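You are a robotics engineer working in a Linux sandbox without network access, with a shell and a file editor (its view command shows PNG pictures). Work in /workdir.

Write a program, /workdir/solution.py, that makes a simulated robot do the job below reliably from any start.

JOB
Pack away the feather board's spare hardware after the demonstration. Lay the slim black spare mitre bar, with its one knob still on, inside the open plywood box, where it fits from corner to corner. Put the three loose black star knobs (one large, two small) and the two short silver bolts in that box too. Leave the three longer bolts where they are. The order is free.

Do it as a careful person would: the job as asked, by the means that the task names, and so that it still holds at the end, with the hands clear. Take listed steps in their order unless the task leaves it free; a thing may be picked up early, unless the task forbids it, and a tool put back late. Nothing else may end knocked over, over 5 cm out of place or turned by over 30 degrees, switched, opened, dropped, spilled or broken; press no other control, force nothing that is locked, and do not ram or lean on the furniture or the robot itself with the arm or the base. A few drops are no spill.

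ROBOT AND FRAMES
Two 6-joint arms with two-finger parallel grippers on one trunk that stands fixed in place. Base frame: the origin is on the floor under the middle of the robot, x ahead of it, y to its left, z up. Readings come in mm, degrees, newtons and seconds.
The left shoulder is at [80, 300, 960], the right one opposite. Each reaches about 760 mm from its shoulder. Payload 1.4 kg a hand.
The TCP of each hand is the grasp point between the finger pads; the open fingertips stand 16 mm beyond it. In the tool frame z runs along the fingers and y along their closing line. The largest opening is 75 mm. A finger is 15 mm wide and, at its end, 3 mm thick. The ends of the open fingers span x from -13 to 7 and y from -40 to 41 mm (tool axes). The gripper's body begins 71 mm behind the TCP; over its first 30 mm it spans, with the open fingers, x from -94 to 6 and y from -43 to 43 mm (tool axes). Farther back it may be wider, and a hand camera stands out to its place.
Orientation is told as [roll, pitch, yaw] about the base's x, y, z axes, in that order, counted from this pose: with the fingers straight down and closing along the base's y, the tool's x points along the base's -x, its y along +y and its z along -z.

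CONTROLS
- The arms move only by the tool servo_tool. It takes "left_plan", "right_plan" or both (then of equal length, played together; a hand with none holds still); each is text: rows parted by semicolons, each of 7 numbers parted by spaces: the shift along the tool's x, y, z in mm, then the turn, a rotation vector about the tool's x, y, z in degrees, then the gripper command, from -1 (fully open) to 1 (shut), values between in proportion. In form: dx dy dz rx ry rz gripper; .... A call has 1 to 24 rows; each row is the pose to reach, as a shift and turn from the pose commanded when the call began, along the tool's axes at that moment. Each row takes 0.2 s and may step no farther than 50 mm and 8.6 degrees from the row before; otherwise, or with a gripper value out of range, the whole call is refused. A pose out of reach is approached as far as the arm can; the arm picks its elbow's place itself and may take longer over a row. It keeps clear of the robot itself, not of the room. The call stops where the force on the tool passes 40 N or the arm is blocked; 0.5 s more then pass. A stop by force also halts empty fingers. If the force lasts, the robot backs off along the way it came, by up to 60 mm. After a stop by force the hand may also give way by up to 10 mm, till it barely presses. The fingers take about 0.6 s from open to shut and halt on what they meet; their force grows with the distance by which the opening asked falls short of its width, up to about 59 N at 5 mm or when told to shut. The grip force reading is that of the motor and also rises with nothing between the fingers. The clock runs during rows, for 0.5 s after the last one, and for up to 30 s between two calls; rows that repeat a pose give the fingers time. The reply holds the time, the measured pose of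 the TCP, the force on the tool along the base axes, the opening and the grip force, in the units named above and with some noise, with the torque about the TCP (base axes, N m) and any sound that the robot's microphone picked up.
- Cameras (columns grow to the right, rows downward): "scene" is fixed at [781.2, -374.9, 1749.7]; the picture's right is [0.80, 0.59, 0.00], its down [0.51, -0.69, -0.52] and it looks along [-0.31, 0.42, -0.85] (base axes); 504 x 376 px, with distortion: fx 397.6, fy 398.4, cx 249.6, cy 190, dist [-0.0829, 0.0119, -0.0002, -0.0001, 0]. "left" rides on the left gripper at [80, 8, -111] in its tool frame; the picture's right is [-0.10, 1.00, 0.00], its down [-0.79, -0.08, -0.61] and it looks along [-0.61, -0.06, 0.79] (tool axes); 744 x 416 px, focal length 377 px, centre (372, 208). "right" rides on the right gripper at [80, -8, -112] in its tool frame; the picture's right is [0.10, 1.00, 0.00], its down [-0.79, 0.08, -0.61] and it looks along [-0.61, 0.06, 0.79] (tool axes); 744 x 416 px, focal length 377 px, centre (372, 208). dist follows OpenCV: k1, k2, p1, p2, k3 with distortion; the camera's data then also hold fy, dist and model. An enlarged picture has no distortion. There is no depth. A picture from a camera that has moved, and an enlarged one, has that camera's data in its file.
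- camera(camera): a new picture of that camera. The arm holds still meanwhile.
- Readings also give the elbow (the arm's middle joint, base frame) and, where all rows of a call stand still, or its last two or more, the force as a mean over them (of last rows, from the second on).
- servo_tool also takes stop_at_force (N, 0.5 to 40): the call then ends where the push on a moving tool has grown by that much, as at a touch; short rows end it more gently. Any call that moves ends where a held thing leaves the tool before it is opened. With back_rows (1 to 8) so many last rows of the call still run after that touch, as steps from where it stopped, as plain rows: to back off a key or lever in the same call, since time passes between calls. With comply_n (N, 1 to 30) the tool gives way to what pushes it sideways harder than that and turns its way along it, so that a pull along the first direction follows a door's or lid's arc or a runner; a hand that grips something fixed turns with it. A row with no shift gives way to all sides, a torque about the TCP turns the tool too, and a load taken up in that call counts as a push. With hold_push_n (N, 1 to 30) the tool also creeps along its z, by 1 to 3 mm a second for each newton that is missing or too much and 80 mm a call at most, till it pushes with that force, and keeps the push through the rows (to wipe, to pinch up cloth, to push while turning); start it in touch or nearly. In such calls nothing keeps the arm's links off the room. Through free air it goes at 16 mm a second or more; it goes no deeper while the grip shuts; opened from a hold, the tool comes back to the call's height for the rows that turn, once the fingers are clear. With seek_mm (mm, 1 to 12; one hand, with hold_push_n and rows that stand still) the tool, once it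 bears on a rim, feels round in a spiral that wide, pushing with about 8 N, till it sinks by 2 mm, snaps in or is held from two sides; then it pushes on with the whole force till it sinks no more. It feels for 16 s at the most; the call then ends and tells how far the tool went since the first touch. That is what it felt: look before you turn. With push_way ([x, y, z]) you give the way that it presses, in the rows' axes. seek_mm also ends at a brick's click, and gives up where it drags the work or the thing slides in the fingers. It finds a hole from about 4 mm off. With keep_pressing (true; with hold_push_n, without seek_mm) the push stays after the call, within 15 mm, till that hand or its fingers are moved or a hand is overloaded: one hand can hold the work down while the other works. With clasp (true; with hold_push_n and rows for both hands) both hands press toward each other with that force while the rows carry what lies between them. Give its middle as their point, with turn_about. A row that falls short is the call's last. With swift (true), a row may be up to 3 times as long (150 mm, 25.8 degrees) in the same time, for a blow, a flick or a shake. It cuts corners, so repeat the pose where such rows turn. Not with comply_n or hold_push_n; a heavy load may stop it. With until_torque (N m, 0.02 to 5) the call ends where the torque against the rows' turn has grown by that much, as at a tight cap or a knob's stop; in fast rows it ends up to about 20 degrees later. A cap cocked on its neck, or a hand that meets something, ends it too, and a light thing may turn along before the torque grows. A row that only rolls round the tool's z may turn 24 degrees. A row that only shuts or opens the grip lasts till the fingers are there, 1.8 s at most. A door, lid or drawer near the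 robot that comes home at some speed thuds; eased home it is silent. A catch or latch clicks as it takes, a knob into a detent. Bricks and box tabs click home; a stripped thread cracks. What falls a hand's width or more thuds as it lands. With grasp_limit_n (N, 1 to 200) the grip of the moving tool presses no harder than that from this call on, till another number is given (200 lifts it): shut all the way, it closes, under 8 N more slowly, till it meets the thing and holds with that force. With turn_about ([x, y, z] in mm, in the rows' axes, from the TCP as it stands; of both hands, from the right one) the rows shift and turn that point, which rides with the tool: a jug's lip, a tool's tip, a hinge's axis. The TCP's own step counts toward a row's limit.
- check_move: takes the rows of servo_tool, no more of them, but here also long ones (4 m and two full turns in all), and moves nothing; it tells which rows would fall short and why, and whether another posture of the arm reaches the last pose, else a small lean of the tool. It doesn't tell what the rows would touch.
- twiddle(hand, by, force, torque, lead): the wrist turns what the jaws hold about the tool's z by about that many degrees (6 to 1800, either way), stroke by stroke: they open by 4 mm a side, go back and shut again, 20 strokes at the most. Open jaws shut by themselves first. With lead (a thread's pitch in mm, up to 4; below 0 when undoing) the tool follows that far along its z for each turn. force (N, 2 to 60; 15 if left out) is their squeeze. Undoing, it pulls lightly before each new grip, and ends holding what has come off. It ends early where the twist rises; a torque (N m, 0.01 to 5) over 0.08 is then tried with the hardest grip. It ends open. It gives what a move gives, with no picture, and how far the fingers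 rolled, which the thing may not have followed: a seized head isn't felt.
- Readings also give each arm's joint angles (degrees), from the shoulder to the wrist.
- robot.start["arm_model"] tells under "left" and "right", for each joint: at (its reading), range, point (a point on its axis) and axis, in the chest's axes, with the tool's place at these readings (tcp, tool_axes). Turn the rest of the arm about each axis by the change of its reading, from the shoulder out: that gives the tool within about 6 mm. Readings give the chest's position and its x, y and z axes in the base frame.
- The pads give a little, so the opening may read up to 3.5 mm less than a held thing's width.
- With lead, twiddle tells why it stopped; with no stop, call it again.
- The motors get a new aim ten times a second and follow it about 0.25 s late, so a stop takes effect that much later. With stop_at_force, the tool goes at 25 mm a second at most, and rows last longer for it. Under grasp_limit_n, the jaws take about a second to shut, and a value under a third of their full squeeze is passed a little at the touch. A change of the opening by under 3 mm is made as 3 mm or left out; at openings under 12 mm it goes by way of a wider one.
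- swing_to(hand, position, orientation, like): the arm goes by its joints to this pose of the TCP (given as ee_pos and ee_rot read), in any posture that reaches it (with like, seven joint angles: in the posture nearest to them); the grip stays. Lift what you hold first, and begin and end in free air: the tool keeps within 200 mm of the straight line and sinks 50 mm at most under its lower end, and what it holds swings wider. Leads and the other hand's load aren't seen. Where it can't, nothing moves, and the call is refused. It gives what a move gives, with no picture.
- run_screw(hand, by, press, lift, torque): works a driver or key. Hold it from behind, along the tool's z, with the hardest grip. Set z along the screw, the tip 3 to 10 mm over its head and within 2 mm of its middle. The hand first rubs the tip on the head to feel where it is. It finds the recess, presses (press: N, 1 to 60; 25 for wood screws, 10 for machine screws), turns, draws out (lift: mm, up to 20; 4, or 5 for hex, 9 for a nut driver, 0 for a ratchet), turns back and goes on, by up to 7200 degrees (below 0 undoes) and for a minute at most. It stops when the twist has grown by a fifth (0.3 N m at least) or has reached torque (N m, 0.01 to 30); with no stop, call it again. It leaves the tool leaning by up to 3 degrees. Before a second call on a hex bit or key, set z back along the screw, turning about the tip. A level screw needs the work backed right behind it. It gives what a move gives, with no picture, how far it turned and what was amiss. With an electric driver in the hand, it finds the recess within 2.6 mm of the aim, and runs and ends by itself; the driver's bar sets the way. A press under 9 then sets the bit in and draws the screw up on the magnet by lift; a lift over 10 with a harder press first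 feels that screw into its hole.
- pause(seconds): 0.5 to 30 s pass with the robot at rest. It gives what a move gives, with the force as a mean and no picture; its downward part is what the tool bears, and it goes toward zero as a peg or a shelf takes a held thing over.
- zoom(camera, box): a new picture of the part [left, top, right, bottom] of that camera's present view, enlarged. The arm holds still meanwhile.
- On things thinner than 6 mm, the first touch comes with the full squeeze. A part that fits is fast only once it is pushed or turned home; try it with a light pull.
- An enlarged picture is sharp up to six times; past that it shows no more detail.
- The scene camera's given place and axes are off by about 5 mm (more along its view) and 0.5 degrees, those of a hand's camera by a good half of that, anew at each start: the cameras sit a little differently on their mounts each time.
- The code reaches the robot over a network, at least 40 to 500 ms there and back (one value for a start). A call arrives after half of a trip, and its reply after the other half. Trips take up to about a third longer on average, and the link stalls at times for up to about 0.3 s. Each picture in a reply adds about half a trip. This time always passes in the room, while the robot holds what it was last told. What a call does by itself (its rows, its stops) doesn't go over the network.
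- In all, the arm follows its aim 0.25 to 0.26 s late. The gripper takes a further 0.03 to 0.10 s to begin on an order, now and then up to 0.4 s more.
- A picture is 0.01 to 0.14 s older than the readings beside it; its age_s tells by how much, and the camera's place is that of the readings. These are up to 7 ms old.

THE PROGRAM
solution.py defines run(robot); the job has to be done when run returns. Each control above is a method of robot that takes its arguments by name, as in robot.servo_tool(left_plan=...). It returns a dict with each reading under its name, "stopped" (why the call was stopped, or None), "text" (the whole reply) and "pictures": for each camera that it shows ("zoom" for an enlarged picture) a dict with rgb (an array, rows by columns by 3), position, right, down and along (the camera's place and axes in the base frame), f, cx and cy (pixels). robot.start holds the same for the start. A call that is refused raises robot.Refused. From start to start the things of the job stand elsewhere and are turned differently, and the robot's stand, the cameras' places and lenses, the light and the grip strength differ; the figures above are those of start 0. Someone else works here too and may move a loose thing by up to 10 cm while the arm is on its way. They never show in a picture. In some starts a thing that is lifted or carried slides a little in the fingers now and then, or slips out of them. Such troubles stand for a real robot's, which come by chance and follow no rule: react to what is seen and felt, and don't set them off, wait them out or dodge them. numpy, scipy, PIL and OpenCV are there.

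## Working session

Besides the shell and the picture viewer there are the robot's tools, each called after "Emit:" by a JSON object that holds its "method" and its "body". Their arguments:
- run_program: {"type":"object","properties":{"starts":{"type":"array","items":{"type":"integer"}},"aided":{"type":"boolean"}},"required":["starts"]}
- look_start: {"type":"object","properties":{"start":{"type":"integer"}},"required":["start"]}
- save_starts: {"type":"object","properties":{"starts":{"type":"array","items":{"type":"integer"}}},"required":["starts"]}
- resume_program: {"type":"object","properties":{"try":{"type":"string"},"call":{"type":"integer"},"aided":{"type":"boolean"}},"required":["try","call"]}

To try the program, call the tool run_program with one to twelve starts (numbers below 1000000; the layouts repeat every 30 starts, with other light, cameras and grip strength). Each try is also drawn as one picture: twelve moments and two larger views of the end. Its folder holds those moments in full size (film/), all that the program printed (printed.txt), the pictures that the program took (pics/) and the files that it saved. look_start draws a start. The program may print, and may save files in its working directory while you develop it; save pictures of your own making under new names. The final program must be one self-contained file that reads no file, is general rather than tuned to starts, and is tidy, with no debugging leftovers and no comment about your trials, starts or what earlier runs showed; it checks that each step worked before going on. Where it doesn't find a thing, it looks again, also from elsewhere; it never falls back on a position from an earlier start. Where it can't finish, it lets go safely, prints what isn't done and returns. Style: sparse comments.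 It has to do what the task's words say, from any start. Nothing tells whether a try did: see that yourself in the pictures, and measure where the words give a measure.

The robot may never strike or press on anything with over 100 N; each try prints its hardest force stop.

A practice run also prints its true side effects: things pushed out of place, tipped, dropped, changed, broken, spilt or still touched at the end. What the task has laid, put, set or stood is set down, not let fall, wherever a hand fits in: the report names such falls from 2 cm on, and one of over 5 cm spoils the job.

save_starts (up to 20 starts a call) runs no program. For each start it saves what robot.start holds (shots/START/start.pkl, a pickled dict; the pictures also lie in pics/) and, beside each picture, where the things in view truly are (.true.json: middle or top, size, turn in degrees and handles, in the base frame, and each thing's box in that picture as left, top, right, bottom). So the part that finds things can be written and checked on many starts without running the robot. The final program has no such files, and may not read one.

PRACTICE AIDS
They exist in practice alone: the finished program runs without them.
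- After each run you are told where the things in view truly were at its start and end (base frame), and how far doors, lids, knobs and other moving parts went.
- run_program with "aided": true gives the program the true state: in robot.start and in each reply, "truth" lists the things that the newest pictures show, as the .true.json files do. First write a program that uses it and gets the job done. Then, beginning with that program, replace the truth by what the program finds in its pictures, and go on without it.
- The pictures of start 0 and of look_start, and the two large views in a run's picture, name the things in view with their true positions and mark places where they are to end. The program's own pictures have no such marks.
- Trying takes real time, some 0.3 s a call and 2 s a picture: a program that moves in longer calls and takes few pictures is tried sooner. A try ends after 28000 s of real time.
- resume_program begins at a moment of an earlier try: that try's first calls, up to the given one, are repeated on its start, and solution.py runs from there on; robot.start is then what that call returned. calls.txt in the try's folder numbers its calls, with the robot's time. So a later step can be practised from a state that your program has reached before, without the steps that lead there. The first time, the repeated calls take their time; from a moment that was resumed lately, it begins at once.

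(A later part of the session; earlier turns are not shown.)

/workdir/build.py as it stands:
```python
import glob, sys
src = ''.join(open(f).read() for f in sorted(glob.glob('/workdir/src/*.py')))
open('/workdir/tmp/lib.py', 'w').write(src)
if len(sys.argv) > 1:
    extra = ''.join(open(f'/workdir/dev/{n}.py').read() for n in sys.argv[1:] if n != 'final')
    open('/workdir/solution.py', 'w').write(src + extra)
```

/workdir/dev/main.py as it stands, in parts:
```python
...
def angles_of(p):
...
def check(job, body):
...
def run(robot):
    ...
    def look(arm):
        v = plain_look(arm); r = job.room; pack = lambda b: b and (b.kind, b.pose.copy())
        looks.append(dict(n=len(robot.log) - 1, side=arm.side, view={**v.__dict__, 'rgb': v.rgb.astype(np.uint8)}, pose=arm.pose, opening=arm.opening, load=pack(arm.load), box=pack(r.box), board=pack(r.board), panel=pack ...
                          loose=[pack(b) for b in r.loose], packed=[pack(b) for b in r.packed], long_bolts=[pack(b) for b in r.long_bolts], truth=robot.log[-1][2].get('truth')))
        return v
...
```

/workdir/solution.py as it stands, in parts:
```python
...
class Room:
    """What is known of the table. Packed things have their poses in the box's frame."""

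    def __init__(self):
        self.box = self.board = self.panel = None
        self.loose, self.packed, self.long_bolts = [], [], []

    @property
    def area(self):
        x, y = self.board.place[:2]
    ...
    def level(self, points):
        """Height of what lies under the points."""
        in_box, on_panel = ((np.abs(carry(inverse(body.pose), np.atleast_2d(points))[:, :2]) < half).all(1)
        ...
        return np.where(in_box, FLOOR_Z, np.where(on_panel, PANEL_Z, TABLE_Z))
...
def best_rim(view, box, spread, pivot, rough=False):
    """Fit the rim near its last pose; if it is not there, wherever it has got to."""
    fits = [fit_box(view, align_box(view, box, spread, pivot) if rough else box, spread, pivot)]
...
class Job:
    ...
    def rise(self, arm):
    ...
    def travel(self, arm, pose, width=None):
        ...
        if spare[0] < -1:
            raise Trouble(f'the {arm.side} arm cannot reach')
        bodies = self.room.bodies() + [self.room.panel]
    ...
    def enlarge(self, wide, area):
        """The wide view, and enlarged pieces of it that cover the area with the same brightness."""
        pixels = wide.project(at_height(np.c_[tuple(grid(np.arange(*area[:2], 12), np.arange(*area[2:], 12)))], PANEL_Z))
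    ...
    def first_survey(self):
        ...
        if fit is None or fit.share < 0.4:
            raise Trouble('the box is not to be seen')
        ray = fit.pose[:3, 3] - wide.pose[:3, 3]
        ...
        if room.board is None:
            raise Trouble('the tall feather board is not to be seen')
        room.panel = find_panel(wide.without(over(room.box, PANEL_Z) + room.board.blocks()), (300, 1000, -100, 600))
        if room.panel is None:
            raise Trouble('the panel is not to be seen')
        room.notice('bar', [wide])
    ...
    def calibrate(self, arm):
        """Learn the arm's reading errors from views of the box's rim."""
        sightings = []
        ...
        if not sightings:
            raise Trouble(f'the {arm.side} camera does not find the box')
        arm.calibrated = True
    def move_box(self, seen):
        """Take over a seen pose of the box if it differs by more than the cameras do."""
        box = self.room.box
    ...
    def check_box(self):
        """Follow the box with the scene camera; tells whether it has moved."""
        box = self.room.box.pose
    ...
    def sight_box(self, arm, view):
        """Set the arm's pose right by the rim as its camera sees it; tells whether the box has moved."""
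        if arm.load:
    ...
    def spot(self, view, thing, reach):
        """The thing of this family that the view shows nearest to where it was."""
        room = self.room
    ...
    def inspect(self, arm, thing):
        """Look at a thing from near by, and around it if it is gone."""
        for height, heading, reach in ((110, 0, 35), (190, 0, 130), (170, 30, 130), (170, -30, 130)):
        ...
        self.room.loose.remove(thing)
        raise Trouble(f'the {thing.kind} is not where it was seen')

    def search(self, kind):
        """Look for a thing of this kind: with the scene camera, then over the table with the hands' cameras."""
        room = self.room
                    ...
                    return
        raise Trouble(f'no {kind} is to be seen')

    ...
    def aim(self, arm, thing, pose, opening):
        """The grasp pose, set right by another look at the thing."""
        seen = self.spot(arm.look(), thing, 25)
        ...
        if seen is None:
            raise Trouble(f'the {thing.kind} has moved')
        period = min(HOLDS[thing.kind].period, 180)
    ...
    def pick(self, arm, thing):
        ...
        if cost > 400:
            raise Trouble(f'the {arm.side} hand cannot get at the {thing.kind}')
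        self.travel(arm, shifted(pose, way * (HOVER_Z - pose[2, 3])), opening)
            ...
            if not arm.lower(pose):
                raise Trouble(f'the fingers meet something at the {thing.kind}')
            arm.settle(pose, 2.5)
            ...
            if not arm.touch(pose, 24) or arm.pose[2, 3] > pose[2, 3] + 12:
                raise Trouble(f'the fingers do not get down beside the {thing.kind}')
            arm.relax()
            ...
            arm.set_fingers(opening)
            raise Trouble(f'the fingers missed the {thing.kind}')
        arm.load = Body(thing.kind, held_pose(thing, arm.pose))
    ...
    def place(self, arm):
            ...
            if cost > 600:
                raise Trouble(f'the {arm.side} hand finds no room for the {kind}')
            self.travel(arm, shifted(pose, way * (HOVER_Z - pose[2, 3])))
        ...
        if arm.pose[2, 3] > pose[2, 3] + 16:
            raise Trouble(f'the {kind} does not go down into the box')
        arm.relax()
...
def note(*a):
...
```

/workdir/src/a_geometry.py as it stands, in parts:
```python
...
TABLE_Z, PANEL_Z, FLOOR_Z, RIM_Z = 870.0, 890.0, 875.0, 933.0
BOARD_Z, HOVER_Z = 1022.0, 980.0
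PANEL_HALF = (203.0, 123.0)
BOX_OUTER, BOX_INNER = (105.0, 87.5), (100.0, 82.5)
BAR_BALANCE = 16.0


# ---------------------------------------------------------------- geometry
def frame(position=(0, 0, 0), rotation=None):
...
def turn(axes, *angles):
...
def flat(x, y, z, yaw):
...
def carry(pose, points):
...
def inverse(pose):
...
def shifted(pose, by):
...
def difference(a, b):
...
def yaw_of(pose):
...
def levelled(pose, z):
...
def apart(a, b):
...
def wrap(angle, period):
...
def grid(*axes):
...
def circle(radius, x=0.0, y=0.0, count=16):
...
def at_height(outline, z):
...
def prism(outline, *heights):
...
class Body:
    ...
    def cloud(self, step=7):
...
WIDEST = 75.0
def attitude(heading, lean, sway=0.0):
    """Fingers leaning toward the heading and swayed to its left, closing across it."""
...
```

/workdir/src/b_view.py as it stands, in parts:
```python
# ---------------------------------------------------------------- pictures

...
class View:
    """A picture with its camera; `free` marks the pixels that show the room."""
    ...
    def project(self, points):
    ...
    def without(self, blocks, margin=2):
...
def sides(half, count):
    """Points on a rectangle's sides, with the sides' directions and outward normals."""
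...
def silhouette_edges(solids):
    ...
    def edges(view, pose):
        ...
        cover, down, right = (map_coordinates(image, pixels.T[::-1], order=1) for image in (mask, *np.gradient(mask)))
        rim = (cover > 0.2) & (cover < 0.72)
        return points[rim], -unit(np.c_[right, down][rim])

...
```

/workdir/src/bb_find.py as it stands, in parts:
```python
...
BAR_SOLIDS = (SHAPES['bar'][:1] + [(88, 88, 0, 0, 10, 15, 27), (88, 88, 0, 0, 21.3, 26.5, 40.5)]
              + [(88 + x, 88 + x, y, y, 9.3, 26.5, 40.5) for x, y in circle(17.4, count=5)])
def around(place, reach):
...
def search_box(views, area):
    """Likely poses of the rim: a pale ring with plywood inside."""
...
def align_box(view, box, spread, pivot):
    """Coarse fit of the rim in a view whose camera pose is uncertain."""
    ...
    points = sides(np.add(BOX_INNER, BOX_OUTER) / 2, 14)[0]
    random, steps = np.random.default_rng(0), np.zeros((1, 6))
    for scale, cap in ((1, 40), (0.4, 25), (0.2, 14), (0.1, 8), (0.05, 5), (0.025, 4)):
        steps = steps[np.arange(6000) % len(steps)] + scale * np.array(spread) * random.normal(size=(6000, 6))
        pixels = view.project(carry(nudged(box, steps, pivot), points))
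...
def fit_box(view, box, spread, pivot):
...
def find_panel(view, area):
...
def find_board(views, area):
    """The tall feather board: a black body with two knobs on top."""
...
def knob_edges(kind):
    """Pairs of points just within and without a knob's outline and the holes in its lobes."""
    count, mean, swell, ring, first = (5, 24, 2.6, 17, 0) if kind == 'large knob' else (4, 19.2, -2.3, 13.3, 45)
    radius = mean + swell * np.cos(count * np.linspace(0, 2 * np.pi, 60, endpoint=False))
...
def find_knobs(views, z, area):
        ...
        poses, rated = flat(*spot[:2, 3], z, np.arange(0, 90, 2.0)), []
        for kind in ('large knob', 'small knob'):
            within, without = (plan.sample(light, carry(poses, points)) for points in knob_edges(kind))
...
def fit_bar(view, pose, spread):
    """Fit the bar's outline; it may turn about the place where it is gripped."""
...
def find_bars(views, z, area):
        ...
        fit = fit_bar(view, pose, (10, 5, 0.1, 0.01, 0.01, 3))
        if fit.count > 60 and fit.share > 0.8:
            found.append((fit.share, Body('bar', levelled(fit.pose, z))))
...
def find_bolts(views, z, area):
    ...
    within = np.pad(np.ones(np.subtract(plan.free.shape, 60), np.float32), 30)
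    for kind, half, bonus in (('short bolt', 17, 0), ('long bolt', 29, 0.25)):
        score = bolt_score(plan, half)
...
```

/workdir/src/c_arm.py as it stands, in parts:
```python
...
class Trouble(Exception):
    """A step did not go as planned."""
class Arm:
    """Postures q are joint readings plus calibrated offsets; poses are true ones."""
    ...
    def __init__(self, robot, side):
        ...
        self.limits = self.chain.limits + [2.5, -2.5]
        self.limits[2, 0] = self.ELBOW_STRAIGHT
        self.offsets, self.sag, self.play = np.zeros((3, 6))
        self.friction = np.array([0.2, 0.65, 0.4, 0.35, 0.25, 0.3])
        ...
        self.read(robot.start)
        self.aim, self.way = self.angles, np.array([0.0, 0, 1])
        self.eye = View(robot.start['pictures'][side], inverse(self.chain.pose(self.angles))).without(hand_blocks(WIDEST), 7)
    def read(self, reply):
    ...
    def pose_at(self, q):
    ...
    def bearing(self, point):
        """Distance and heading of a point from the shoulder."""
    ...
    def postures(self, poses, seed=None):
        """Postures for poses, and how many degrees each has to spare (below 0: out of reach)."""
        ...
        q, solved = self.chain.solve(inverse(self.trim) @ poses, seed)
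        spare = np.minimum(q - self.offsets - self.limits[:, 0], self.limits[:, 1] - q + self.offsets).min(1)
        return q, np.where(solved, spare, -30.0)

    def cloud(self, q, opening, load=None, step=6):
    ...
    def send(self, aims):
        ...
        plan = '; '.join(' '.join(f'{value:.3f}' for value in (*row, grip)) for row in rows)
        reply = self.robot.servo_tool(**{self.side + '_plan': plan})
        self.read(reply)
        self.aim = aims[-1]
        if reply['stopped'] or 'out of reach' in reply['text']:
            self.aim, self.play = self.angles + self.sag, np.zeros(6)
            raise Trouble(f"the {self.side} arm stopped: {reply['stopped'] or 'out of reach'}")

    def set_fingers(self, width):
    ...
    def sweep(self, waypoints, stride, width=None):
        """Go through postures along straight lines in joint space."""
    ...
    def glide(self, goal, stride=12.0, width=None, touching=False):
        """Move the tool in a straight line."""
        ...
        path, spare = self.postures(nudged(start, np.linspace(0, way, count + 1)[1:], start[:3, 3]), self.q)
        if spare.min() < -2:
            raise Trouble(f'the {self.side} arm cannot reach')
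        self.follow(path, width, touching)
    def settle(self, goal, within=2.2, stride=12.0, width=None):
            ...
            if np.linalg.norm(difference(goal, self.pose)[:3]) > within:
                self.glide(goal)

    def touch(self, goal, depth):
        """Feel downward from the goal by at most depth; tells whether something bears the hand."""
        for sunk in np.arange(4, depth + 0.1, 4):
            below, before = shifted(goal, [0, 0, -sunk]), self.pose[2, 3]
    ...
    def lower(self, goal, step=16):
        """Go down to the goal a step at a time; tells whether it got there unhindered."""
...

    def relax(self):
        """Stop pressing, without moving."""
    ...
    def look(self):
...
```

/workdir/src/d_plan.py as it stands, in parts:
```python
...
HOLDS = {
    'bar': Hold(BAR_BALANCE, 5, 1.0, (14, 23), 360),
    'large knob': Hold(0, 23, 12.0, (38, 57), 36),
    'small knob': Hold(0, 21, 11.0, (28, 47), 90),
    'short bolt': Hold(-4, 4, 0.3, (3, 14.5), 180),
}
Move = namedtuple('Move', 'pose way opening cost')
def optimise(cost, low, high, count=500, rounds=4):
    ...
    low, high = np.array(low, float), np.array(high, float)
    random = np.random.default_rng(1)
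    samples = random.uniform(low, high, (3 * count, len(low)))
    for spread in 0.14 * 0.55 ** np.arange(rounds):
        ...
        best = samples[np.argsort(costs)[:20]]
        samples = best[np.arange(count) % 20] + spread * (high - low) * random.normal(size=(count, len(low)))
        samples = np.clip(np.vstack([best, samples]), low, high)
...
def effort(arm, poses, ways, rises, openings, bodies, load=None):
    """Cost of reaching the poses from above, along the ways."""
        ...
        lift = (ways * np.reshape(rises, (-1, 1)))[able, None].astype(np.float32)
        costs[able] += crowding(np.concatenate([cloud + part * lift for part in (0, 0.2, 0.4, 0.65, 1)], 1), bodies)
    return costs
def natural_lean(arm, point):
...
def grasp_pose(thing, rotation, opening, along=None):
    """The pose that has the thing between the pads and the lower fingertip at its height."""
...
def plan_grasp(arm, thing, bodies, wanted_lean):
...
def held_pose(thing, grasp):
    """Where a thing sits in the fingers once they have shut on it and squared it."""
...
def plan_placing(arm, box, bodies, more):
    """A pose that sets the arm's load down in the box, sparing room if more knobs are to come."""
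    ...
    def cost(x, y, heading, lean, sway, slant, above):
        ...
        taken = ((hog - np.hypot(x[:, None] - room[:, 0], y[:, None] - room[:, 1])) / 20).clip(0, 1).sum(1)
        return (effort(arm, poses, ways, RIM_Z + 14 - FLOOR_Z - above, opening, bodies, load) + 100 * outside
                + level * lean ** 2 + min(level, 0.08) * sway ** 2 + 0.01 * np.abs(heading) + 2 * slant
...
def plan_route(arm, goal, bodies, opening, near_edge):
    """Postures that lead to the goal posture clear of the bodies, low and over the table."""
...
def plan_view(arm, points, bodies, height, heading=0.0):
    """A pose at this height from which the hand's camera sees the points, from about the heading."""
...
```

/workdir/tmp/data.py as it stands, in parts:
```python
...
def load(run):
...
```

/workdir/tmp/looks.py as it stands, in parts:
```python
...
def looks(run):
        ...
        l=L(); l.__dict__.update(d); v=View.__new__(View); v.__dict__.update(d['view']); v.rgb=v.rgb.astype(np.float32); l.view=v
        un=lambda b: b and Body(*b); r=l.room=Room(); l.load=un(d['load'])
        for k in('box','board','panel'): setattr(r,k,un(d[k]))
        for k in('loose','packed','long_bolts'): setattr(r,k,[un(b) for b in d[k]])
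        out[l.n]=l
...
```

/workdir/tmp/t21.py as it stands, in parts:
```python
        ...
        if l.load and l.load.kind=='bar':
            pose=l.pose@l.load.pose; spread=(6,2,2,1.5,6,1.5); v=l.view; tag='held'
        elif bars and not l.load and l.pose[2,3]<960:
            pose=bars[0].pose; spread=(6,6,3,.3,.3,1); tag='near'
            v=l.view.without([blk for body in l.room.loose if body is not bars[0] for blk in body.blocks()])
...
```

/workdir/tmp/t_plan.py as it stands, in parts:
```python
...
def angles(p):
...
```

View /workdir/tmp/a.png

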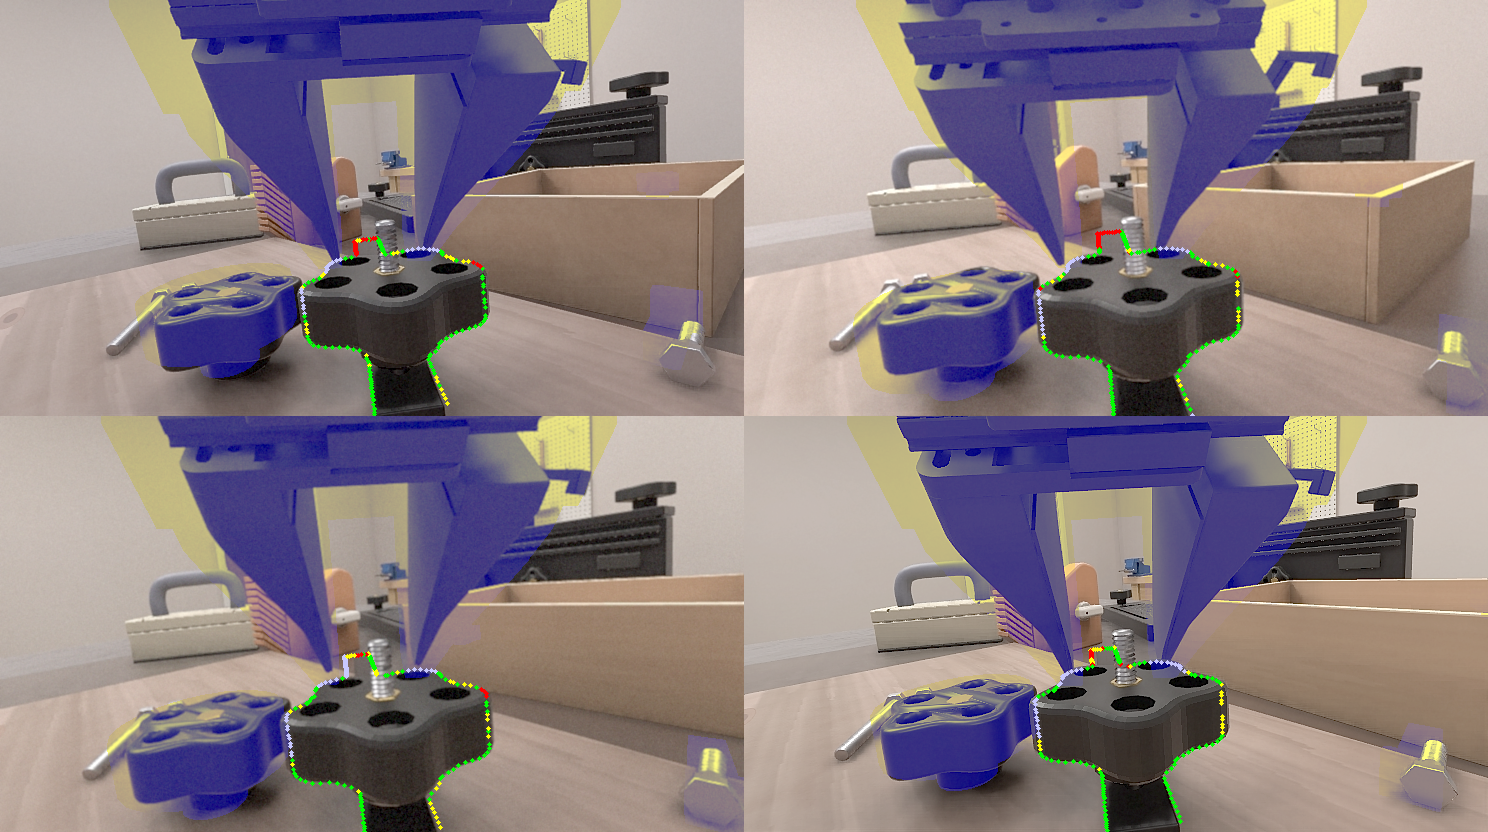

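```bash
cd /workdir && python3 - <<'E'
p='src/b_view.py'; s=open(p).read()
s=s.replace("""        rim = (cover > 0.2) & (cover < 0.72)
""","""        rim = np.flatnonzero((cover > 0.2) & (cover < 0.72))
        rim = rim[np.unique(pixels[rim] // 2, axis=0, return_index=True)[1]]
""")
open(p,'w').write(s)
p='src/bb_find.py'; s=open(p).read()
s=s.replace("if fit.count > 60 and fit.share > 0.8:","if fit.count > 50 and fit.share > 0.75:")
open(p,'w').write(s)

p='src/c_arm.py'; s=open(p).read()
s=s.replace("""        self.limits[2, 0] = self.ELBOW_STRAIGHT
""","")
s=s.replace("self.aim, self.way = self.angles, np.array([0.0, 0, 1])","self.aim, self.hover = self.angles, None")
s=s.replace('''        spare = np.minimum(q - self.offsets - self.limits[:, 0], self.limits[:, 1] - q + self.offsets).min(1)
        return q, np.where(solved, spare, -30.0)
''','''        angles = q - self.offsets
        spare = np.minimum(angles - self.limits[:, 0], self.limits[:, 1] - angles).min(1)
        # Near the straight elbow a degree gives little reach, so the reach counts instead.
        reach = 200 * (np.cos(np.radians(self.ELBOW_STRAIGHT / 2)) - np.cos(np.radians(angles[:, 2].clip(0) / 2)))
        return q, np.where(solved, np.minimum(spare, reach), -30.0)
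''')
s=s.replace('''        reply = self.robot.servo_tool(**{self.side + '_plan': plan})
        self.read(reply)
''','''        try:
            reply = self.robot.servo_tool(**{self.side + '_plan': plan})
        except self.robot.Refused as refusal:
            raise Trouble(f'a move of the {self.side} arm was refused: {refusal}') from None
        self.read(reply)
''')
s=s.replace('''            raise Trouble(f"the {self.side} arm stopped: {reply['stopped'] or 'out of reach'}")
''','''            note('   short', reply['text'][:200])
        if reply['stopped']:
            raise Trouble(reply['stopped'])
''')
s=s.replace('''        if spare.min() < -2:
''','''        if spare.min() < -2.5:
''')
s=s.replace('''                self.glide(goal)

''','''                self.glide(goal)
        if np.linalg.norm(difference(goal, self.pose)[:3]) > 12:
            raise Trouble(f'the {self.side} arm does not get to its place')

''')
s=s.replace('''    def relax(self):''','''    def rise(self):
        """Return to where the last descent began."""
        if self.hover is not None and self.pose[2, 3] < self.pose_at(self.hover)[2, 3] - 8:
            self.glide(self.pose_at(self.hover))
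        self.hover, self.trim = None, self.base

    def holds(self, kind):
        narrowest, widest = HOLDS[kind].widths
        return narrowest <= self.opening <= widest

    def relax(self):''')
open(p,'w').write(s)

p='src/d_plan.py'; s=open(p).read()
s=s.replace("""    random = np.random.default_rng(1)
    samples = random.uniform(""","""    samples = RANDOM.uniform(""").replace("(high - low) * random.normal","(high - low) * RANDOM.normal")
s=s.replace("effort(arm, poses, ways, RIM_Z + 14 - FLOOR_Z - above, opening, bodies, load)","effort(arm, poses, ways, HOVER_Z - poses[:, 2, 3], opening, bodies, load)")
s=s.replace("for part in (0, 0.2, 0.4, 0.65, 1)]","for part in (0, 0.17, 0.35, 0.55, 0.75, 1)]")
open(p,'w').write(s)
p='src/bb_find.py'; s=open(p).read()
s=s.replace("random, steps = np.random.default_rng(0), np.zeros((1, 6))","steps = np.zeros((1, 6))").replace("np.array(spread) * random.normal","np.array(spread) * RANDOM.normal")
open(p,'w').write(s)
p='src/a_geometry.py'; s=open(p).read()
s=s.replace("BAR_BALANCE = 16.0\n","BAR_BALANCE = 16.0\nRANDOM = np.random.default_rng(0)\n")
open(p,'w').write(s)
E
cat > src/e_job.py <<'E'
# ---------------------------------------------------------------- the room

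WANTED = ['bar', 'large knob', 'small knob', 'small knob', 'short bolt', 'short bolt']
FINDERS = {'bar': (find_bars, 8), 'knob': (find_knobs, 28), 'bolt': (find_bolts, 4)}
IN_REACH = (330, 800, -480, 520)


def family(kind):
    return kind.split()[-1]


def above(bodies, height):
    """The parts of bodies above a height: those that can hide something lying there."""
    blocks = [block for body in bodies for block in body.blocks() if block[:, 2].max() > height]
    return [np.maximum(block, [-np.inf, -np.inf, height]) for block in blocks]


def spots(area, step, z):
    return at_height(np.c_[tuple(grid(np.arange(*area[:2], step), np.arange(*area[2:], step)))], z)


class Room:
    """What is known of the table. Packed things have their poses in the box's frame."""

    def __init__(self, box, board, panel):
        self.box, self.board, self.panel = box, board, panel
        self.loose, self.packed, self.other_bolts = [], [], []
        x, y = board.place[:2]
        left = panel.place[1] + PANEL_HALF[1]
        self.area = np.array([x - 130, x + 160, y - 185, left + 30])
        self.fixtures = Body('rip fence and far boards', np.eye(4),
                             [(x - 220, x + 600, left + 45, left + 345, 0, TABLE_Z, 965),
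                              (x + 170, x + 600, y + 40, y + 330, 0, TABLE_Z, 990)])

    def contents(self):
        return [Body(thing.kind, self.box.pose @ thing.pose, thing.solids) for thing in self.packed]

    def missing(self):
        return list((Counter(WANTED) - Counter(thing.kind for thing in self.packed)).elements())

    def known(self, kind):
        return [thing for thing in self.loose if thing.kind == kind]

    def bodies(self, but=None):
        """Everything that stands up from the table and the panel."""
        return [body for body in [self.fixtures, self.board, self.box] + self.other_bolts + self.loose + self.contents()
                if body is not but]

    def level(self, points):
        """Height of what lies under the points."""
        in_box, on_panel = ((np.abs(carry(inverse(body.pose), np.atleast_2d(points))[:, :2]) < half).all(1)
                            for body, half in ((self.box, BOX_OUTER), (self.panel, np.add(PANEL_HALF, 4))))
        return np.where(in_box, FLOOR_Z, np.where(on_panel, PANEL_Z, TABLE_Z))

    def find(self, what, views, area, but=None, levels=(PANEL_Z, TABLE_Z)):
        """Rated things of a family on the table or the panel, best first, apart from the known ones."""
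        finder, height = FINDERS[what]
        places = spots(np.clip(area, self.area[[0, 0, 2, 2]], self.area[[1, 1, 3, 3]]), 10, 0)
        found = []
        for z in levels:
            here = places[self.level(places) == z]
            if len(here):
                hiding = above(self.bodies(but) + [self.panel] + [body for _, body in found], z + height)
                hiding.append(np.vstack(above([self.box], z + height)))
                bounds = np.c_[here.min(0) - 10, here.max(0) + 10][:2].ravel()
                found += [(value, body) for value, body in finder([view.without(hiding, 3) for view in views], z, bounds)
                          if self.level(body.place)[0] == z and body.place[0] > self.area[0]]
        return sorted(found, key=lambda pair: -pair[0])

    def notice(self, what, views):
        """Add things of a family that the views show. Bolts count as obstacles till the rest is packed."""
        missing = self.missing()
        for value, body in self.find(what, views, self.area):
            note('   notice', value, body.kind, body.place)
            if value < {'long bolt': 0.85, 'short bolt': 0.5}.get(body.kind, 0):
                continue
            if body.kind == 'long bolt' or what == 'bolt' and self.knobs_about:
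                self.other_bolts.append(body)
            elif len(self.known(body.kind)) < missing.count(body.kind):
                self.loose.append(body)

    @property
    def knobs_about(self):
        return any(family(thing.kind) != 'bolt' for thing in self.loose)


def best_rim(view, box, spread, pivot, rough=False):
    """Fit the rim near its last pose; if it is not there, wherever it has got to."""
    fits = [fit_box(view, align_box(view, box, spread, pivot) if rough else box, spread, pivot)]
    if fits[0].share < 0.8:
        for pose in [box] + search_box([view], around(box[:3, 3], 240)):
            if apart(pose, box) < 150:
                pose = pose @ flat(0, 0, 0, 180 * round(yaw_of(inverse(pose) @ box) / 180))
                pose = align_box(view, pose, np.maximum(spread, (7, 7, 4, 1, 1, 2)), pivot)
                fits.append(fit_box(view, pose, spread, pivot))
    return max(fits, key=lambda fit: fit.share * fit.count)


# ---------------------------------------------------------------- the job

class Job:
    TRIES = 7

    def __init__(self, robot):
        self.robot, self.room = robot, None
        self.arms = [Arm(robot, side) for side in ('left', 'right')]
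        self.busy = self.origin = self.last_seen = None
        self.scene_error = np.eye(4)
        self.setbacks = Counter()

    # ---- getting about

    def parking(self, arm):
        side = np.sign(arm.shoulder[1])
        return frame((250, 430 * side, 1030), attitude(30 * side, 10))

    def travel(self, arm, pose, width=None):
        if self.busy not in (None, arm):
            self.park()
        self.busy = arm
        q, spare = arm.postures(pose[None])
        if spare[0] < -1.5:
            raise Trouble(f'the {arm.side} arm cannot reach')
        bodies = self.room.bodies() + [self.room.panel]
        opening = arm.opening if width is None else max(width, arm.opening)
        arm.sweep(plan_route(arm, q[0], bodies, opening, self.room.area[0]), 28 if arm.load is None else 18, width)
        return q[0]

    def come_over(self, arm, pose, way, width=None):
        arm.hover = self.travel(arm, shifted(pose, way * (HOVER_Z - pose[2, 3])), width)

    def park(self):
        if self.busy:
            self.busy.rise()
            self.travel(self.busy, self.parking(self.busy))
            self.busy = None

    def look_at(self, arm, points, height, heading=0.0):
        self.travel(arm, plan_view(arm, points, self.room.bodies(), height, heading), WIDEST)
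        return arm.look()

    def arm_for(self, point, other=False):
        """The arm on the point's side of the box, calibrated; or the other one if that reaches too."""
        arm, far = self.arms if point[1] > self.room.box.place[1] else self.arms[::-1]
        if other and far.bearing(point)[0] < 650:
            arm = far
        if not arm.calibrated:
            self.calibrate(arm)
        return arm

    # ---- looking

    def scene(self):
        return View(self.robot.camera(camera='scene')['pictures']['scene'], self.scene_error)

    def enlarge(self, wide, area):
        """The wide view, and enlarged pieces of it that cover the area with the same brightness."""
        pixels, size, views = wide.project(spots(area, 12, PANEL_Z)), wide.size // 3, [wide]
        pixels = pixels[((pixels >= 0) & (pixels < wide.size)).all(1)]
        low, high = pixels.min(0) - 6, pixels.max(0) + 6
        counts = np.ceil((high - low - 16) / (size - 16)).astype(int).clip(1)
        for corner in zip(*grid(*map(np.linspace, low, high - size, counts))):
            left, top = corner = np.clip(corner, 0, wide.size - size).astype(int)
            if ((pixels > corner + 8) & (pixels < corner + size - 8)).all(1).sum() > 6:
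                reply = self.robot.zoom(camera='scene', box=[int(v) for v in (*corner, *(corner + size))])
                piece = View(reply['pictures']['zoom'], self.scene_error)
                piece.rgb *= np.median(wide.rgb[top:top + size[1], left:left + size[0]]) / np.median(piece.rgb)
                views.append(piece)
        return views

    def first_survey(self):
        wide = self.scene()
        fits = [fit_box(wide, pose, (20, 20, 20, 0.4, 0.4, 3), pose[:3, 3]) for pose in search_box([wide], IN_REACH)]
        fit = max(fits, key=lambda fit: fit.share, default=None)
        if fit is None or fit.share < 0.4:
            raise Trouble('the box is not to be seen')
        # The rim's known height tells the camera's error along its view.
        ray = fit.pose[:3, 3] - wide.pose[:3, 3]
        error = frame(ray * (RIM_Z - fit.pose[2, 3]) / ray[2])
        self.scene_error, wide.pose = error @ self.scene_error, error @ wide.pose
        box = Body('box', levelled(error @ fit.pose, RIM_Z))
        views = self.enlarge(wide, (370, 740, -440, 480))
        board = find_board(views, (400, 900, -450, 0))
        if board is None:
            raise Trouble('the tall feather board is not to be seen')
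        panel = find_panel(wide.without([np.vstack(above([box], PANEL_Z))] + board.blocks()), (300, 1000, -100, 600))
        if panel is None:
            raise Trouble('the panel is not to be seen')
        self.room = Room(box, board, panel)
        for what in FINDERS:
            self.room.notice(what, [wide] if what == 'bar' else views)

    def survey(self, what):
        self.park()
        wide = self.scene()
        if what == 'bolt':
            self.room.other_bolts = []
        self.room.notice(what, [wide] if what == 'bar' else self.enlarge(wide, self.room.area))

    def calibrate(self, arm):
        """Learn the arm's reading errors from views of the box's rim."""
        sightings = []
        for height, heading in ((1100, 0), (1030, 25), (1060, -25), (1010, 0), (1130, 10)):
            rim = carry(self.room.box.pose, sides(BOX_OUTER, 8)[0])
            view = self.look_at(arm, rim, height, heading)
            spread = (4, 4, 4, 1, 1, 1) if sightings else (9, 9, 9, 3, 3, 3)
            fit = best_rim(view, self.room.box.pose, spread, arm.pose[:3, 3], True)
            if self.check_box():
                sightings = []
            elif fit.share > 0.8 and fit.count > 100:
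                sightings.append((arm.angles, self.room.box.pose @ inverse(fit.pose) @ arm.pose))
                note('cal', arm.side, arm.pose[:3, 3], fit.share, fit.count, difference(sightings[-1][1], arm.pose))
                arm.calibrate(sightings)
                if len(sightings) == 3:
                    break
        if not sightings:
            raise Trouble(f'the {arm.side} camera does not find the box')
        arm.calibrated = True

    def move_box(self, seen):
        """Take over a seen pose of the box if it differs by more than the cameras do."""
        box = self.room.box
        moved = apart(seen, box.pose) > 13 or abs(yaw_of(inverse(box.pose) @ seen)) > 4
        if moved:
            note('BOX MOVED', box.place, seen[:3, 3])
            box.pose = levelled(seen, RIM_Z)
        return moved

    def check_box(self):
        """Follow the box with the scene camera; tells whether it has moved."""
        box = self.room.box.pose
        fit = best_rim(self.scene(), box, (5, 5, 0.3, 0.1, 0.1, 2), box[:3, 3])
        return fit.share > 0.5 and self.move_box(fit.pose)

    def sight_load(self, arm, view):
        """Measure how the bar sits in the fingers."""
        if arm.load.kind == 'bar':
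            fit = fit_bar(view, arm.pose @ arm.load.pose, (6, 3, 1.5, 0.5, 4, 0.3))
            note('held', fit.share, fit.count, difference(inverse(arm.pose @ arm.load.pose) @ fit.pose, np.eye(4)))
            if fit.share > 0.4 and fit.count > 25:
                arm.load.pose = inverse(arm.pose) @ fit.pose

    def sight_box(self, arm):
        """Set the arm's pose right by the rim as its camera sees it; tells whether the box has moved."""
        view = arm.look()
        self.sight_load(arm, view)
        view = view.without(Body('', arm.pose @ arm.load.pose, arm.load.solids).blocks(), 8)
        fit = best_rim(view, self.room.box.pose, (4, 4, 4, 1, 1, 1), arm.pose[:3, 3])
        note('rim', fit.share, fit.count, difference(self.room.box.pose @ inverse(fit.pose) @ arm.pose, arm.pose))
        if fit.share < 0.75 or fit.count < 50:
            return self.check_box()
        moved = self.move_box(fit.pose)
        arm.trim = self.room.box.pose @ inverse(fit.pose) @ arm.trim
        return moved

    def spot(self, view, thing, reach):
        """The thing of this family that the view shows nearest to where it was."""
        room = self.room
        if thing.kind == 'bar':
            fit = fit_bar(view.without(above(room.bodies(thing), thing.place[2] + 8)), thing.pose, (6, 6, 2, 0.3, 0.3, 1.5))
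            note('bar fit', fit.share, fit.count)
            if fit.share > 0.55 and fit.count > 60:
                return Body('bar', levelled(fit.pose, thing.place[2]))
            reach += 110
        found = room.find(family(thing.kind), [view], around(thing.place, reach), thing,
                          (PANEL_Z, TABLE_Z) if reach > 40 else (thing.place[2],))
        note('found', [(round(value, 2), body.kind, body.place.round()) for value, body in found])
        found = [(value - apart(body.pose, thing.pose) / 200, body) for value, body in found if body.kind in HOLDS]
        return max(found, key=lambda pair: pair[0], default=(0, None))[1]

    def reconcile(self, arm, thing, seen, yaw):
        """A small difference is the arm's error and a large one a move; tells whether it was small."""
        still = apart(seen.pose, thing.pose) < 16 and seen.place[2] == thing.place[2]
        if still:
            arm.trim = shifted(arm.trim, thing.place - seen.place)
        thing.pose = flat(*(thing if still else seen).place, yaw)
        return still

    def inspect(self, arm, thing):
        """Look at a thing from near by, and around it if it is gone."""
        self.last_seen = thing.place
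        for height, heading, reach in ((110, 0, 35), (190, 0, 130), (170, 30, 130), (170, -30, 130)):
            points = np.vstack([carry(thing.pose, thing.cloud(20)), thing.place + prism(circle(0.7 * reach), 0, 30)])
            seen = self.spot(self.look_at(arm, points, thing.place[2] + height + 50 * (thing.kind == 'bar'), heading), thing, reach)
            if seen:
                thing.kind, thing.solids = seen.kind, seen.solids
                return self.reconcile(arm, thing, seen, yaw_of(seen.pose))
        self.room.loose.remove(thing)
        raise Trouble(f'the {thing.kind} is not where it was seen')

    def search(self, kind):
        """Look for a thing of this kind: with the scene camera, then over the table with the hands' cameras."""
        room = self.room
        self.survey(family(kind))
        x0, _, y0, y1 = room.area
        patches = [(x0 + 85, y) for y in (y0 + 90, y0 + 230, y1 - 130, y1 - 300)]
        if self.last_seen is not None:
            patches.insert(0, self.last_seen[:2])
        for heading in (0, 30, -30):
            for middle in patches:
                if room.known(kind):
                    return
                points = spots(around(middle, 91), 45, PANEL_Z)
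                room.notice(family(kind), [self.look_at(self.arm_for(middle), points, 1085, heading)])
        if not room.known(kind):
            raise Trouble(f'no {kind} is to be seen')

    # ---- handling

    def aim(self, arm, thing, pose, opening):
        """The grasp pose, set right by another look at the thing."""
        seen = self.spot(arm.look(), thing, 25)
        if seen is None and thing.kind == 'short bolt':
            return pose
        if seen is not None:
            turned = wrap(yaw_of(seen.pose) - yaw_of(thing.pose), min(HOLDS[thing.kind].period, 180))
            note('aim', seen.place - thing.place, turned, check(self, seen))
            yaw = yaw_of(thing.pose) + turned * (thing.kind != 'short bolt')
            if self.reconcile(arm, thing, seen, yaw) and abs(turned) < (8 if thing.kind == 'bar' else 25):
                return grasp_pose(thing, turn('z', turned * (thing.kind == 'bar')) @ pose[:3, :3], opening)
        raise Trouble(f'the {thing.kind} has moved')

    def pick(self, arm, thing):
        room, hold = self.room, HOLDS[thing.kind]
        lean = natural_lean(arm, room.box.place)
        if thing.kind == 'bar':
            lean = max(lean, natural_lean(arm, thing.place))
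        elif thing.kind == 'short bolt':
            lean = max(lean - 20, 12)
        pose, way, opening, cost = plan_grasp(arm, thing, room.bodies(thing) + [room.panel] * int(thing.place[2] < PANEL_Z), lean)
        note('grasp', thing.kind, check(self, thing), 'cost', round(cost), angles_of(pose), opening, arm.postures(pose[None])[1])
        if cost > 400:
            raise Trouble(f'the {arm.side} hand cannot get at the {thing.kind}')
        self.come_over(arm, pose, way, opening)
        arm.settle(shifted(pose, 32 * way), 3)
        pose = self.aim(arm, thing, pose, opening)
        arm.settle(shifted(pose, 30 * way))
        if family(thing.kind) == 'knob':
            if not arm.lower(pose):
                raise Trouble(f'the fingers meet something at the {thing.kind}')
            arm.settle(pose, 2.5)
        else:
            if not (arm.lower(shifted(pose, 3 * way)) and arm.touch(pose, 24)) or arm.pose[2, 3] > pose[2, 3] + 12:
                raise Trouble(f'the fingers do not get down beside the {thing.kind}')
            arm.relax()
            note('touched', difference(arm.pose, pose))
            arm.trim = shifted(arm.trim, [0, 0, pose[2, 3] - hold.tips - arm.pose[2, 3]])
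        sink = (opening - hold.widths[0]) / 2 * abs(pose[2, 1])
        arm.glide(shifted(arm.pose, [0, 0, -sink]), width=0, touching=True)
        arm.set_fingers(0)
        note('gripped', arm.opening, difference(arm.pose, pose))
        if not arm.holds(thing.kind):
            arm.set_fingers(opening)
            raise Trouble(f'the fingers missed the {thing.kind}')
        arm.load = Body(thing.kind, held_pose(thing, arm.pose), BAR_SOLIDS if thing.kind == 'bar' else None)
        self.origin = Move(arm.pose, way, opening, cost)
        room.loose.remove(thing)
        arm.glide(shifted(arm.pose, 12 * way), 4)
        arm.rise()
        self.sight_load(arm, arm.look())

    def release(self, arm, opening):
        arm.relax()
        if not arm.holds(arm.load.kind):
            raise Trouble(f'the {arm.load.kind} has left the fingers')
        arm.set_fingers(opening)
        arm.load = None

    def place(self, arm):
        room, kind = self.room, arm.load.kind
        more = sum(family(other) == 'knob' for other in room.missing()) > 1 and kind != 'bar'
        pose, way, opening, cost = plan_placing(arm, room.box, room.bodies() + [room.panel], more)
        resting = pose @ arm.load.pose
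        note('placing', kind, 'cost', round(cost), angles_of(pose), (inverse(room.box.pose) @ resting)[:3, 3], arm.postures(pose[None])[1])
        if cost > 600:
            raise Trouble(f'the {arm.side} hand finds no room for the {kind}')
        self.come_over(arm, pose, way)
        for height in (RIM_Z + 9, RIM_Z + 7):
            if self.sight_box(arm):
                raise Trouble('the box has moved')
            pose = resting @ inverse(arm.load.pose)
            arm.settle(shifted(pose, way * (height - FLOOR_Z)))
        if arm.lower(shifted(pose, 3 * way)):
            arm.touch(pose, 4 if kind == 'short bolt' else 16)
        note('down', difference(arm.pose, pose))
        if arm.pose[2, 3] > pose[2, 3] + 16:
            raise Trouble(f'the {kind} does not go down into the box')
        resting = levelled(arm.pose @ arm.load.pose, FLOOR_Z)
        self.release(arm, opening)
        room.packed.append(Body(kind, inverse(room.box.pose) @ resting))
        self.last_seen = None
        arm.rise()
        arm.look()
        note('placed', check(self, Body(kind, resting)))

    def put_back(self, arm):
        pose, way, opening, _ = self.origin
        thing = Body(arm.load.kind, pose @ arm.load.pose)
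        self.come_over(arm, pose, way)
        if arm.lower(shifted(pose, 3 * way)):
            arm.touch(pose, 20)
        self.release(arm, opening)
        self.room.loose.append(thing)
        arm.rise()

    def pack(self, kind):
        room = self.room
        if not (self.busy and self.busy.load):
            if not room.known(kind):
                self.search(kind)
            side = self.busy.shoulder[1] if self.busy else 1
            thing = max(room.known(kind), key=lambda thing: thing.place[1] * side)
            arm = self.arm_for(thing.place, self.setbacks[kind] in (3, 5))
            self.inspect(arm, thing)
            self.check_box()
            self.pick(arm, thing)
        self.place(self.busy)

    def recover(self, giving_up):
        arm = self.busy
        if arm:
            if arm.load:
                arm.set_fingers(0)
                if not arm.holds(arm.load.kind):
                    self.last_seen, arm.load = arm.pose[:3, 3], None
            arm.rise()
            if arm.load and giving_up:
                self.put_back(arm)
        self.check_box()

    def work(self):
        for arm in self.arms:
            arm.glide(shifted(arm.pose, [0, 0, 95]), 25)
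            arm.sweep(arm.postures(self.parking(arm)[None])[0], 32)
        self.first_survey()
        room = self.room
        note('box', check(self, room.box), 'board', room.board.place, yaw_of(room.board.pose), 'panel', room.panel.place)
        for body in room.loose + room.other_bolts:
            note('  ', body.kind, check(self, body))
        while True:
            kinds = [kind for kind in room.missing() if self.setbacks[kind] < self.TRIES]
            if not kinds:
                break
            try:
                self.pack(kinds[0])
            except Trouble as trouble:
                note('TROUBLE', trouble)
                self.setbacks[kinds[0]] += 1
                self.recover(self.setbacks[kinds[0]] >= self.TRIES)
        self.park()
        note('END', room.missing())
E
sed -i "s/long_bolts=\[pack(b) for b in r.long_bolts\]/other_bolts=[pack(b) for b in r.other_bolts]/" dev/main.py
python3 - <<'E'
p='/workdir/tmp/looks.py'; s=open(p).read()
s=s.replace("""r=l.room=Room(); l.load=un(d['load'])
        for k in('box','board','panel'): setattr(r,k,un(d[k]))
        for k in('loose','packed','long_bolts'): setattr(r,k,[un(b) for b in d[k]])""","""r=l.room=Room(*[un(d[k]) for k in('box','board','panel')]); l.load=un(d['load'])
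        for k in('loose','packed','other_bolts'): setattr(r,k,[un(b) for b in d.get(k,d.get('long_bolts'))])""")
open(p,'w').write(s)
E
python3 build.py rec main; python3 -m pyflakes solution.py 2>/dev/null | head; cd tmp; sed -i 's/spread=(6,2,2,1.5,6,1.5)/spread=(6,3,1.5,.5,4,.3)/; s/spread=(6,6,3,.3,.3,1)/spread=(6,6,2,.3,.3,1.5)/' t21.py; python3 t21.py 015_start0 016_start15 016_start22 016_start8 016_start29 016_start9 015_start6 | sed 's/rim.*e \[/e [/'; cat t_plan.py | head -50
```

```text
start0 29 near 0.73 115 step [ 0.4  3.  -1.  -0.  -0.2 -0.5] e [ 3.3 -0.3  0.4] tilt 0 0
start0 38 held 0.60 52 step [-2.7 -2.7 -1.3  0.2 -1.8  0.1] e [ 2.8 -1.4 -0.5] tilt 2 1
start0 42 held 0.60 53 step [-4.  -2.1  1.8  0.1 -0.   0.1] e [ 0.8 -0.6 -0.1] tilt 1 0
start0 46 held 0.58 51 step [-2.6 -2.5 -0.4  0.  -1.4 -0.1] e [ 1.8 -0.2 -0.3] tilt 2 0
start15 32 near 0.84 167 step [-0.1  0.7 -2.9  0.2  0.3 -0. ] e [ 2.5  0.4 -2.9] tilt 0 0
start15 41 held 0.89 75 step [-2.2 -3.3  1.5 -0.1 -0.5  0.2] e [ 0.7 -1.4  1. ] tilt 1 1
start15 45 held 0.63 52 step [-1.4 -3.3  0.6  0.2 -0.9  0.1] e [ 1.7 -1.7  1.1] tilt 2 2
start15 49 held 0.80 69 step [-1.4 -3.2  0.5  0.  -1.2  0.2] e [ 1.4 -1.1  0.8] tilt 2 2
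start15 57 held 0.54 35 step [-6.8  0.4  0.2  0.2  5.   0.1] e [-1.4  1.1 -4.8] tilt 5 3
start15 60 held 0.52 34 step [-6.5 -0.3  0.1  0.2  4.9  0.1] e [-1.7  1.2 -4.3] tilt 5 4
start22 31 near 0.72 101 step [-4.   4.3 -0.3 -0.  -0.3 -0.8] e [-1.2  0.1 -0.5] tilt 0 0
start22 44 held 0.79 68 step [ 4.1  0.  -1.5  0.3 -2.5  0. ] e [337.8  -3.9  -5.4] tilt 1 0
start22 48 held 0.66 57 step [ 5.8 -1.  -0.4  0.3 -2.7 -0. ] e [ 1.4 -0.7 -1.9] tilt 3 1
start22 50 held 0.69 58 step [ 5.8 -1.4 -0.7  0.3 -2.  -0. ] e [ 0.6 -1.   0.5] tilt 3 2
start8 29 near 0.59 81 step [-5.8  3.  -2.8 -0.  -0.2  0.2] e [ 5.2 -3.5  0.8] tilt 1 0
start8 37 near 0.54 68 step [-5.6 -1.7 -3.6 -0.2 -0.3  0.7] e [ 2.8 -2.  -0.1] tilt 0 0
start8 48 near 0.50 65 step [ 0.7  0.7 -3.5 -0.1 -0.1  0.3] e [ 0.3  1.1 -0.7] tilt 1 0
start29 33 near 0.59 80 step [-5.7  0.6 -0.7  0.1 -0.3 -0.3] e [-6.2  3.3 -2.6] tilt 0 0
start29 47 near 0.55 70 step [-9.6 -0.9 -1.4 -0.1 -0.2  0.7] e [-8.7  3.6 -4. ] tilt 0 0
start9 28 near 0.58 74 step [-3.7  2.4 -1.3 -0.1 -0.2  0.6] e [-0.6  2.4 -1.1] tilt 0 0
start9 36 near 0.53 68 step [-2.4 -1.5 -0.9 -0.1 -0.2  1.4] e [ 0.5  2.6 -1.1] tilt 0 0
start9 44 near 0.65 70 step [-1.7 -3.9  0.5 -0.3  0.1  2.8] e [353.  -16.3  -2.6] tilt 1 0
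start6 26 near 0.81 144 step [-3.1  3.5 -1.2 -0.  -0.4 -0.9] e [ 1.7  1.8 -0.5] tilt 0 0
start6 36 held 0.63 53 step [-2.4 -2.1 -1.3 -0.3 -0.4  0.3] e [ 1.2  3.6 -0.2] tilt 1 0
start6 40 held 0.61 50 step [-4.7 -0.5  4.   0.1  3.3 -0.1] e [-0.1  0.6 -1.1] tilt 4 1
start6 44 held 0.67 54 step [-1.1 -1.8 -2.1  0.  -1.2  0.2] e [ 1.1 -0.  -0.5] tilt 1 1
from data import *
import time, os, lib
lib.SPARE=float(os.environ.get('SP',0.1))
class Fake:
    def __init__(s,start): s.start=start
def truth_of(i):
    T={}
    for f in glob.glob(f'/workdir/shots/{i}/pics/000_*.true.json')+glob.glob(f'/workdir/shots/{(i+30)%60}/pics/000_*.true.json'):
        for x in json.load(open(f))['things']:
            if 'centre' in x: T.setdefault((x['name'], round(x['centre'][0]/8), round(x['centre'][1]/8)), x)
    return list(T.values())
def bodies_of(T):
    bar=things(T,'spare mitre bar')[0]['centre']; dx,dy=bar[0]-589,bar[1]-127
    B=dict(box=Body('box',true_box(T)),panel=Body('panel',flat(627+dx,208+dy,PANEL_Z,-2)),board=Body('tall board',flat(570+dx,-227+dy,1022,0)))
    loose=[Body('bar',flat(589+dx,127+dy,890,144)),Body('large knob',flat(577+dx,210+dy,890,110)),Body('short bolt',flat(462+dx,103+dy,890,97)),Body('short bolt',flat(452+dx,-218+dy,870,-99))]
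    for k in {k['centre'][1]>bar[1]:k for k in things(T,'small four-lobed knob')}.values(): loose.append(Body('small knob',flat(*k['centre'][:2],k['foot_top_z'][0],k['yaw']+45)))
    long=[Body('long bolt',flat(x+dx,y+dy,890,a)) for x,y,a in((635,183,-8),(658,230,-30),(652,210,-15))]
    return B,loose,long
def angles(p):
    x,y,z=p[:3,:3].T
    return np.degrees([np.arctan2(-y[0],y[1]),np.arctan2(-x[2],-z[2]),np.arcsin(y[2])])
if __name__=='__main__':
  for i in map(int,sys.argv[1:]):
    s=pickle.load(open(f'/workdir/shots/{i}/start.pkl','rb')); B,loose,long=bodies_of(truth_of(i))
    arms={h:Arm(Fake(s),h) for h in('left','right')}; box=B['box']; packed=[]
    print('start',i,box.place,round(yaw_of(box.pose)),len(loose))
    loose.sort(key=lambda t:(['bar','large knob','small knob','short bolt'].index(t.kind),t.place[1]))
    while loose:
        t=loose.pop(0); arm=arms['left' if t.place[1]>box.place[1] else 'right']; t0=time.time()
        others=[box,B['board']]+loose+long+packed+([B['panel']] if t.place[2]<880 else [])
        lean=natural_lean(arm,box.place)
        if t.kind=='bar': lean=max(lean,natural_lean(arm,t.place))
        g=plan_grasp(arm,t,others,lean); t1=time.time()
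        q=arm.postures(g.pose[None])[0]; gap=min((o.gap(arm.cloud(q,g.opening))[0],o.kind) for o in others)
        arm.load=Body(t.kind,held_pose(t,g.pose)); arm.opening={'bar':18,'large knob':48,'small knob':34,'short bolt':7}[t.kind]
        p=plan_placing(arm,box,others,t.kind!='bar' and any('knob' in x.kind for x in loose)); t2=time.time()
        q=arm.postures(p.pose[None])[0]; gap2=min((o.gap(arm.cloud(q,p.opening,arm.load))[0],o.kind) for o in others)
        fin=p.pose@arm.load.pose
        hov=arm.postures(np.array([shifted(g.pose,g.way*(HOVER_Z-g.pose[2,3])),shifted(p.pose,p.way*(RIM_Z+16-FLOOR_Z))]))[0]
        arm.angles=hov[0]
        try: r=[arm.pose_at(x)[:3,3].round() for x in plan_route(arm,hov[1],others,arm.opening,B['board'].place[0]-140)[:-1]]
        except Trouble as e: r=e
        print(f" {t.kind:10s} {arm.side[0]} pick {g.cost:5.1f} {angles(g.pose).round()} o{g.opening:.0f} gap {gap[0]:.0f} {gap[1]} | put {p.cost:5.1f} {angles(p.pose).round()} at {(inverse(box.pose)@fin)[:2,3].round()} z{fin[2,3]-875:.0f} tilt {tilt_of(fin):.0f} gap {gap2[0]:.0f} {gap2[1]} {r if isinstance(r,Exception) else ''}",flush=True)
        packed.append(Body(t.kind,levelled(fin,FLOOR_Z))); arm.load=None
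    im=np.zeros((200,230,3),np.uint8)
    for k,b in enumerate([box]+packed):
        for bl in b.blocks(): cv2.polylines(im,[np.rint(carry(inverse(box.pose),bl)[:len(bl)//2,:2]+[115,100]).astype(np.int32)],True,(255,255,255))
        cv2.putText(im,str(k or i),tuple(np.rint(carry(inverse(box.pose),b.place[None])[0,:2]+[115,100]).astype(int)),0,.4,(255,255,0))
    Image.fromarray(im).save(f'/workdir/tmp/pack_{i:02d}.png')
```

```bash
cd /workdir && python3 - <<'E'
p='src/e_job.py'; s=open(p).read()
s=s.replace("if fit.share > 0.55 and fit.count > 60:","if fit.share > 0.42 and fit.count > 50:")
s=s.replace("""        if fit.share < 0.75 or fit.count < 50:
            return self.check_box()
""","""        if fit.share < (0.9 if elsewhere(fit.pose, self.room.box.pose) else 0.75) or fit.count < 50:
            return self.check_box()
""")
s=s.replace('''        """Take over a seen pose of the box if it differs by more than the cameras do."""
        box = self.room.box
        moved = apart(seen, box.pose) > 13 or abs(yaw_of(inverse(box.pose) @ seen)) > 4
''','''        box = self.room.box
        moved = elsewhere(seen, box.pose)
''')
s=s.replace('''def best_rim(''','''def elsewhere(seen, known):
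    """Whether two poses of the box differ by more than the cameras do."""
    return apart(seen, known) > 13 or abs(yaw_of(inverse(known) @ seen)) > 4


def best_rim(''')
open(p,'w').write(s)
p='tmp/t_plan.py'; s=open(p).read()
s=s.replace("arm.load=Body(t.kind,held_pose(t,g.pose));","arm.load=Body(t.kind,held_pose(t,g.pose),BAR_SOLIDS if t.kind=='bar' else None);")
s=s.replace("""        print(f" {t.kind:10s}""","""        sp=arm.postures(np.array([g.pose,shifted(g.pose,g.way*(HOVER_Z-g.pose[2,3])),p.pose,shifted(p.pose,p.way*(HOVER_Z-p.pose[2,3]))]))[1]
        if max(g.cost,p.cost)>35 or isinstance(r,Exception) or sp.min()<1.5: print(i,sp,f" {t.kind:10s}""")
s=s.replace("    print('start',i,box.place,round(yaw_of(box.pose)),len(loose))\n","")
open(p,'w').write(s)
E
python3 build.py rec main; cd tmp; (python3 t_plan.py $(seq 0 14) > o1.txt 2>&1 & python3 t_plan.py $(seq 15 29) > o2.txt 2>&1; wait); cat o1.txt o2.txt | tr -s ' ' | cut -c1-190
```

```text
Still running in the background as job /tmp/bash_jobs.1000/2ade34e2a165 (pid 4235).
```

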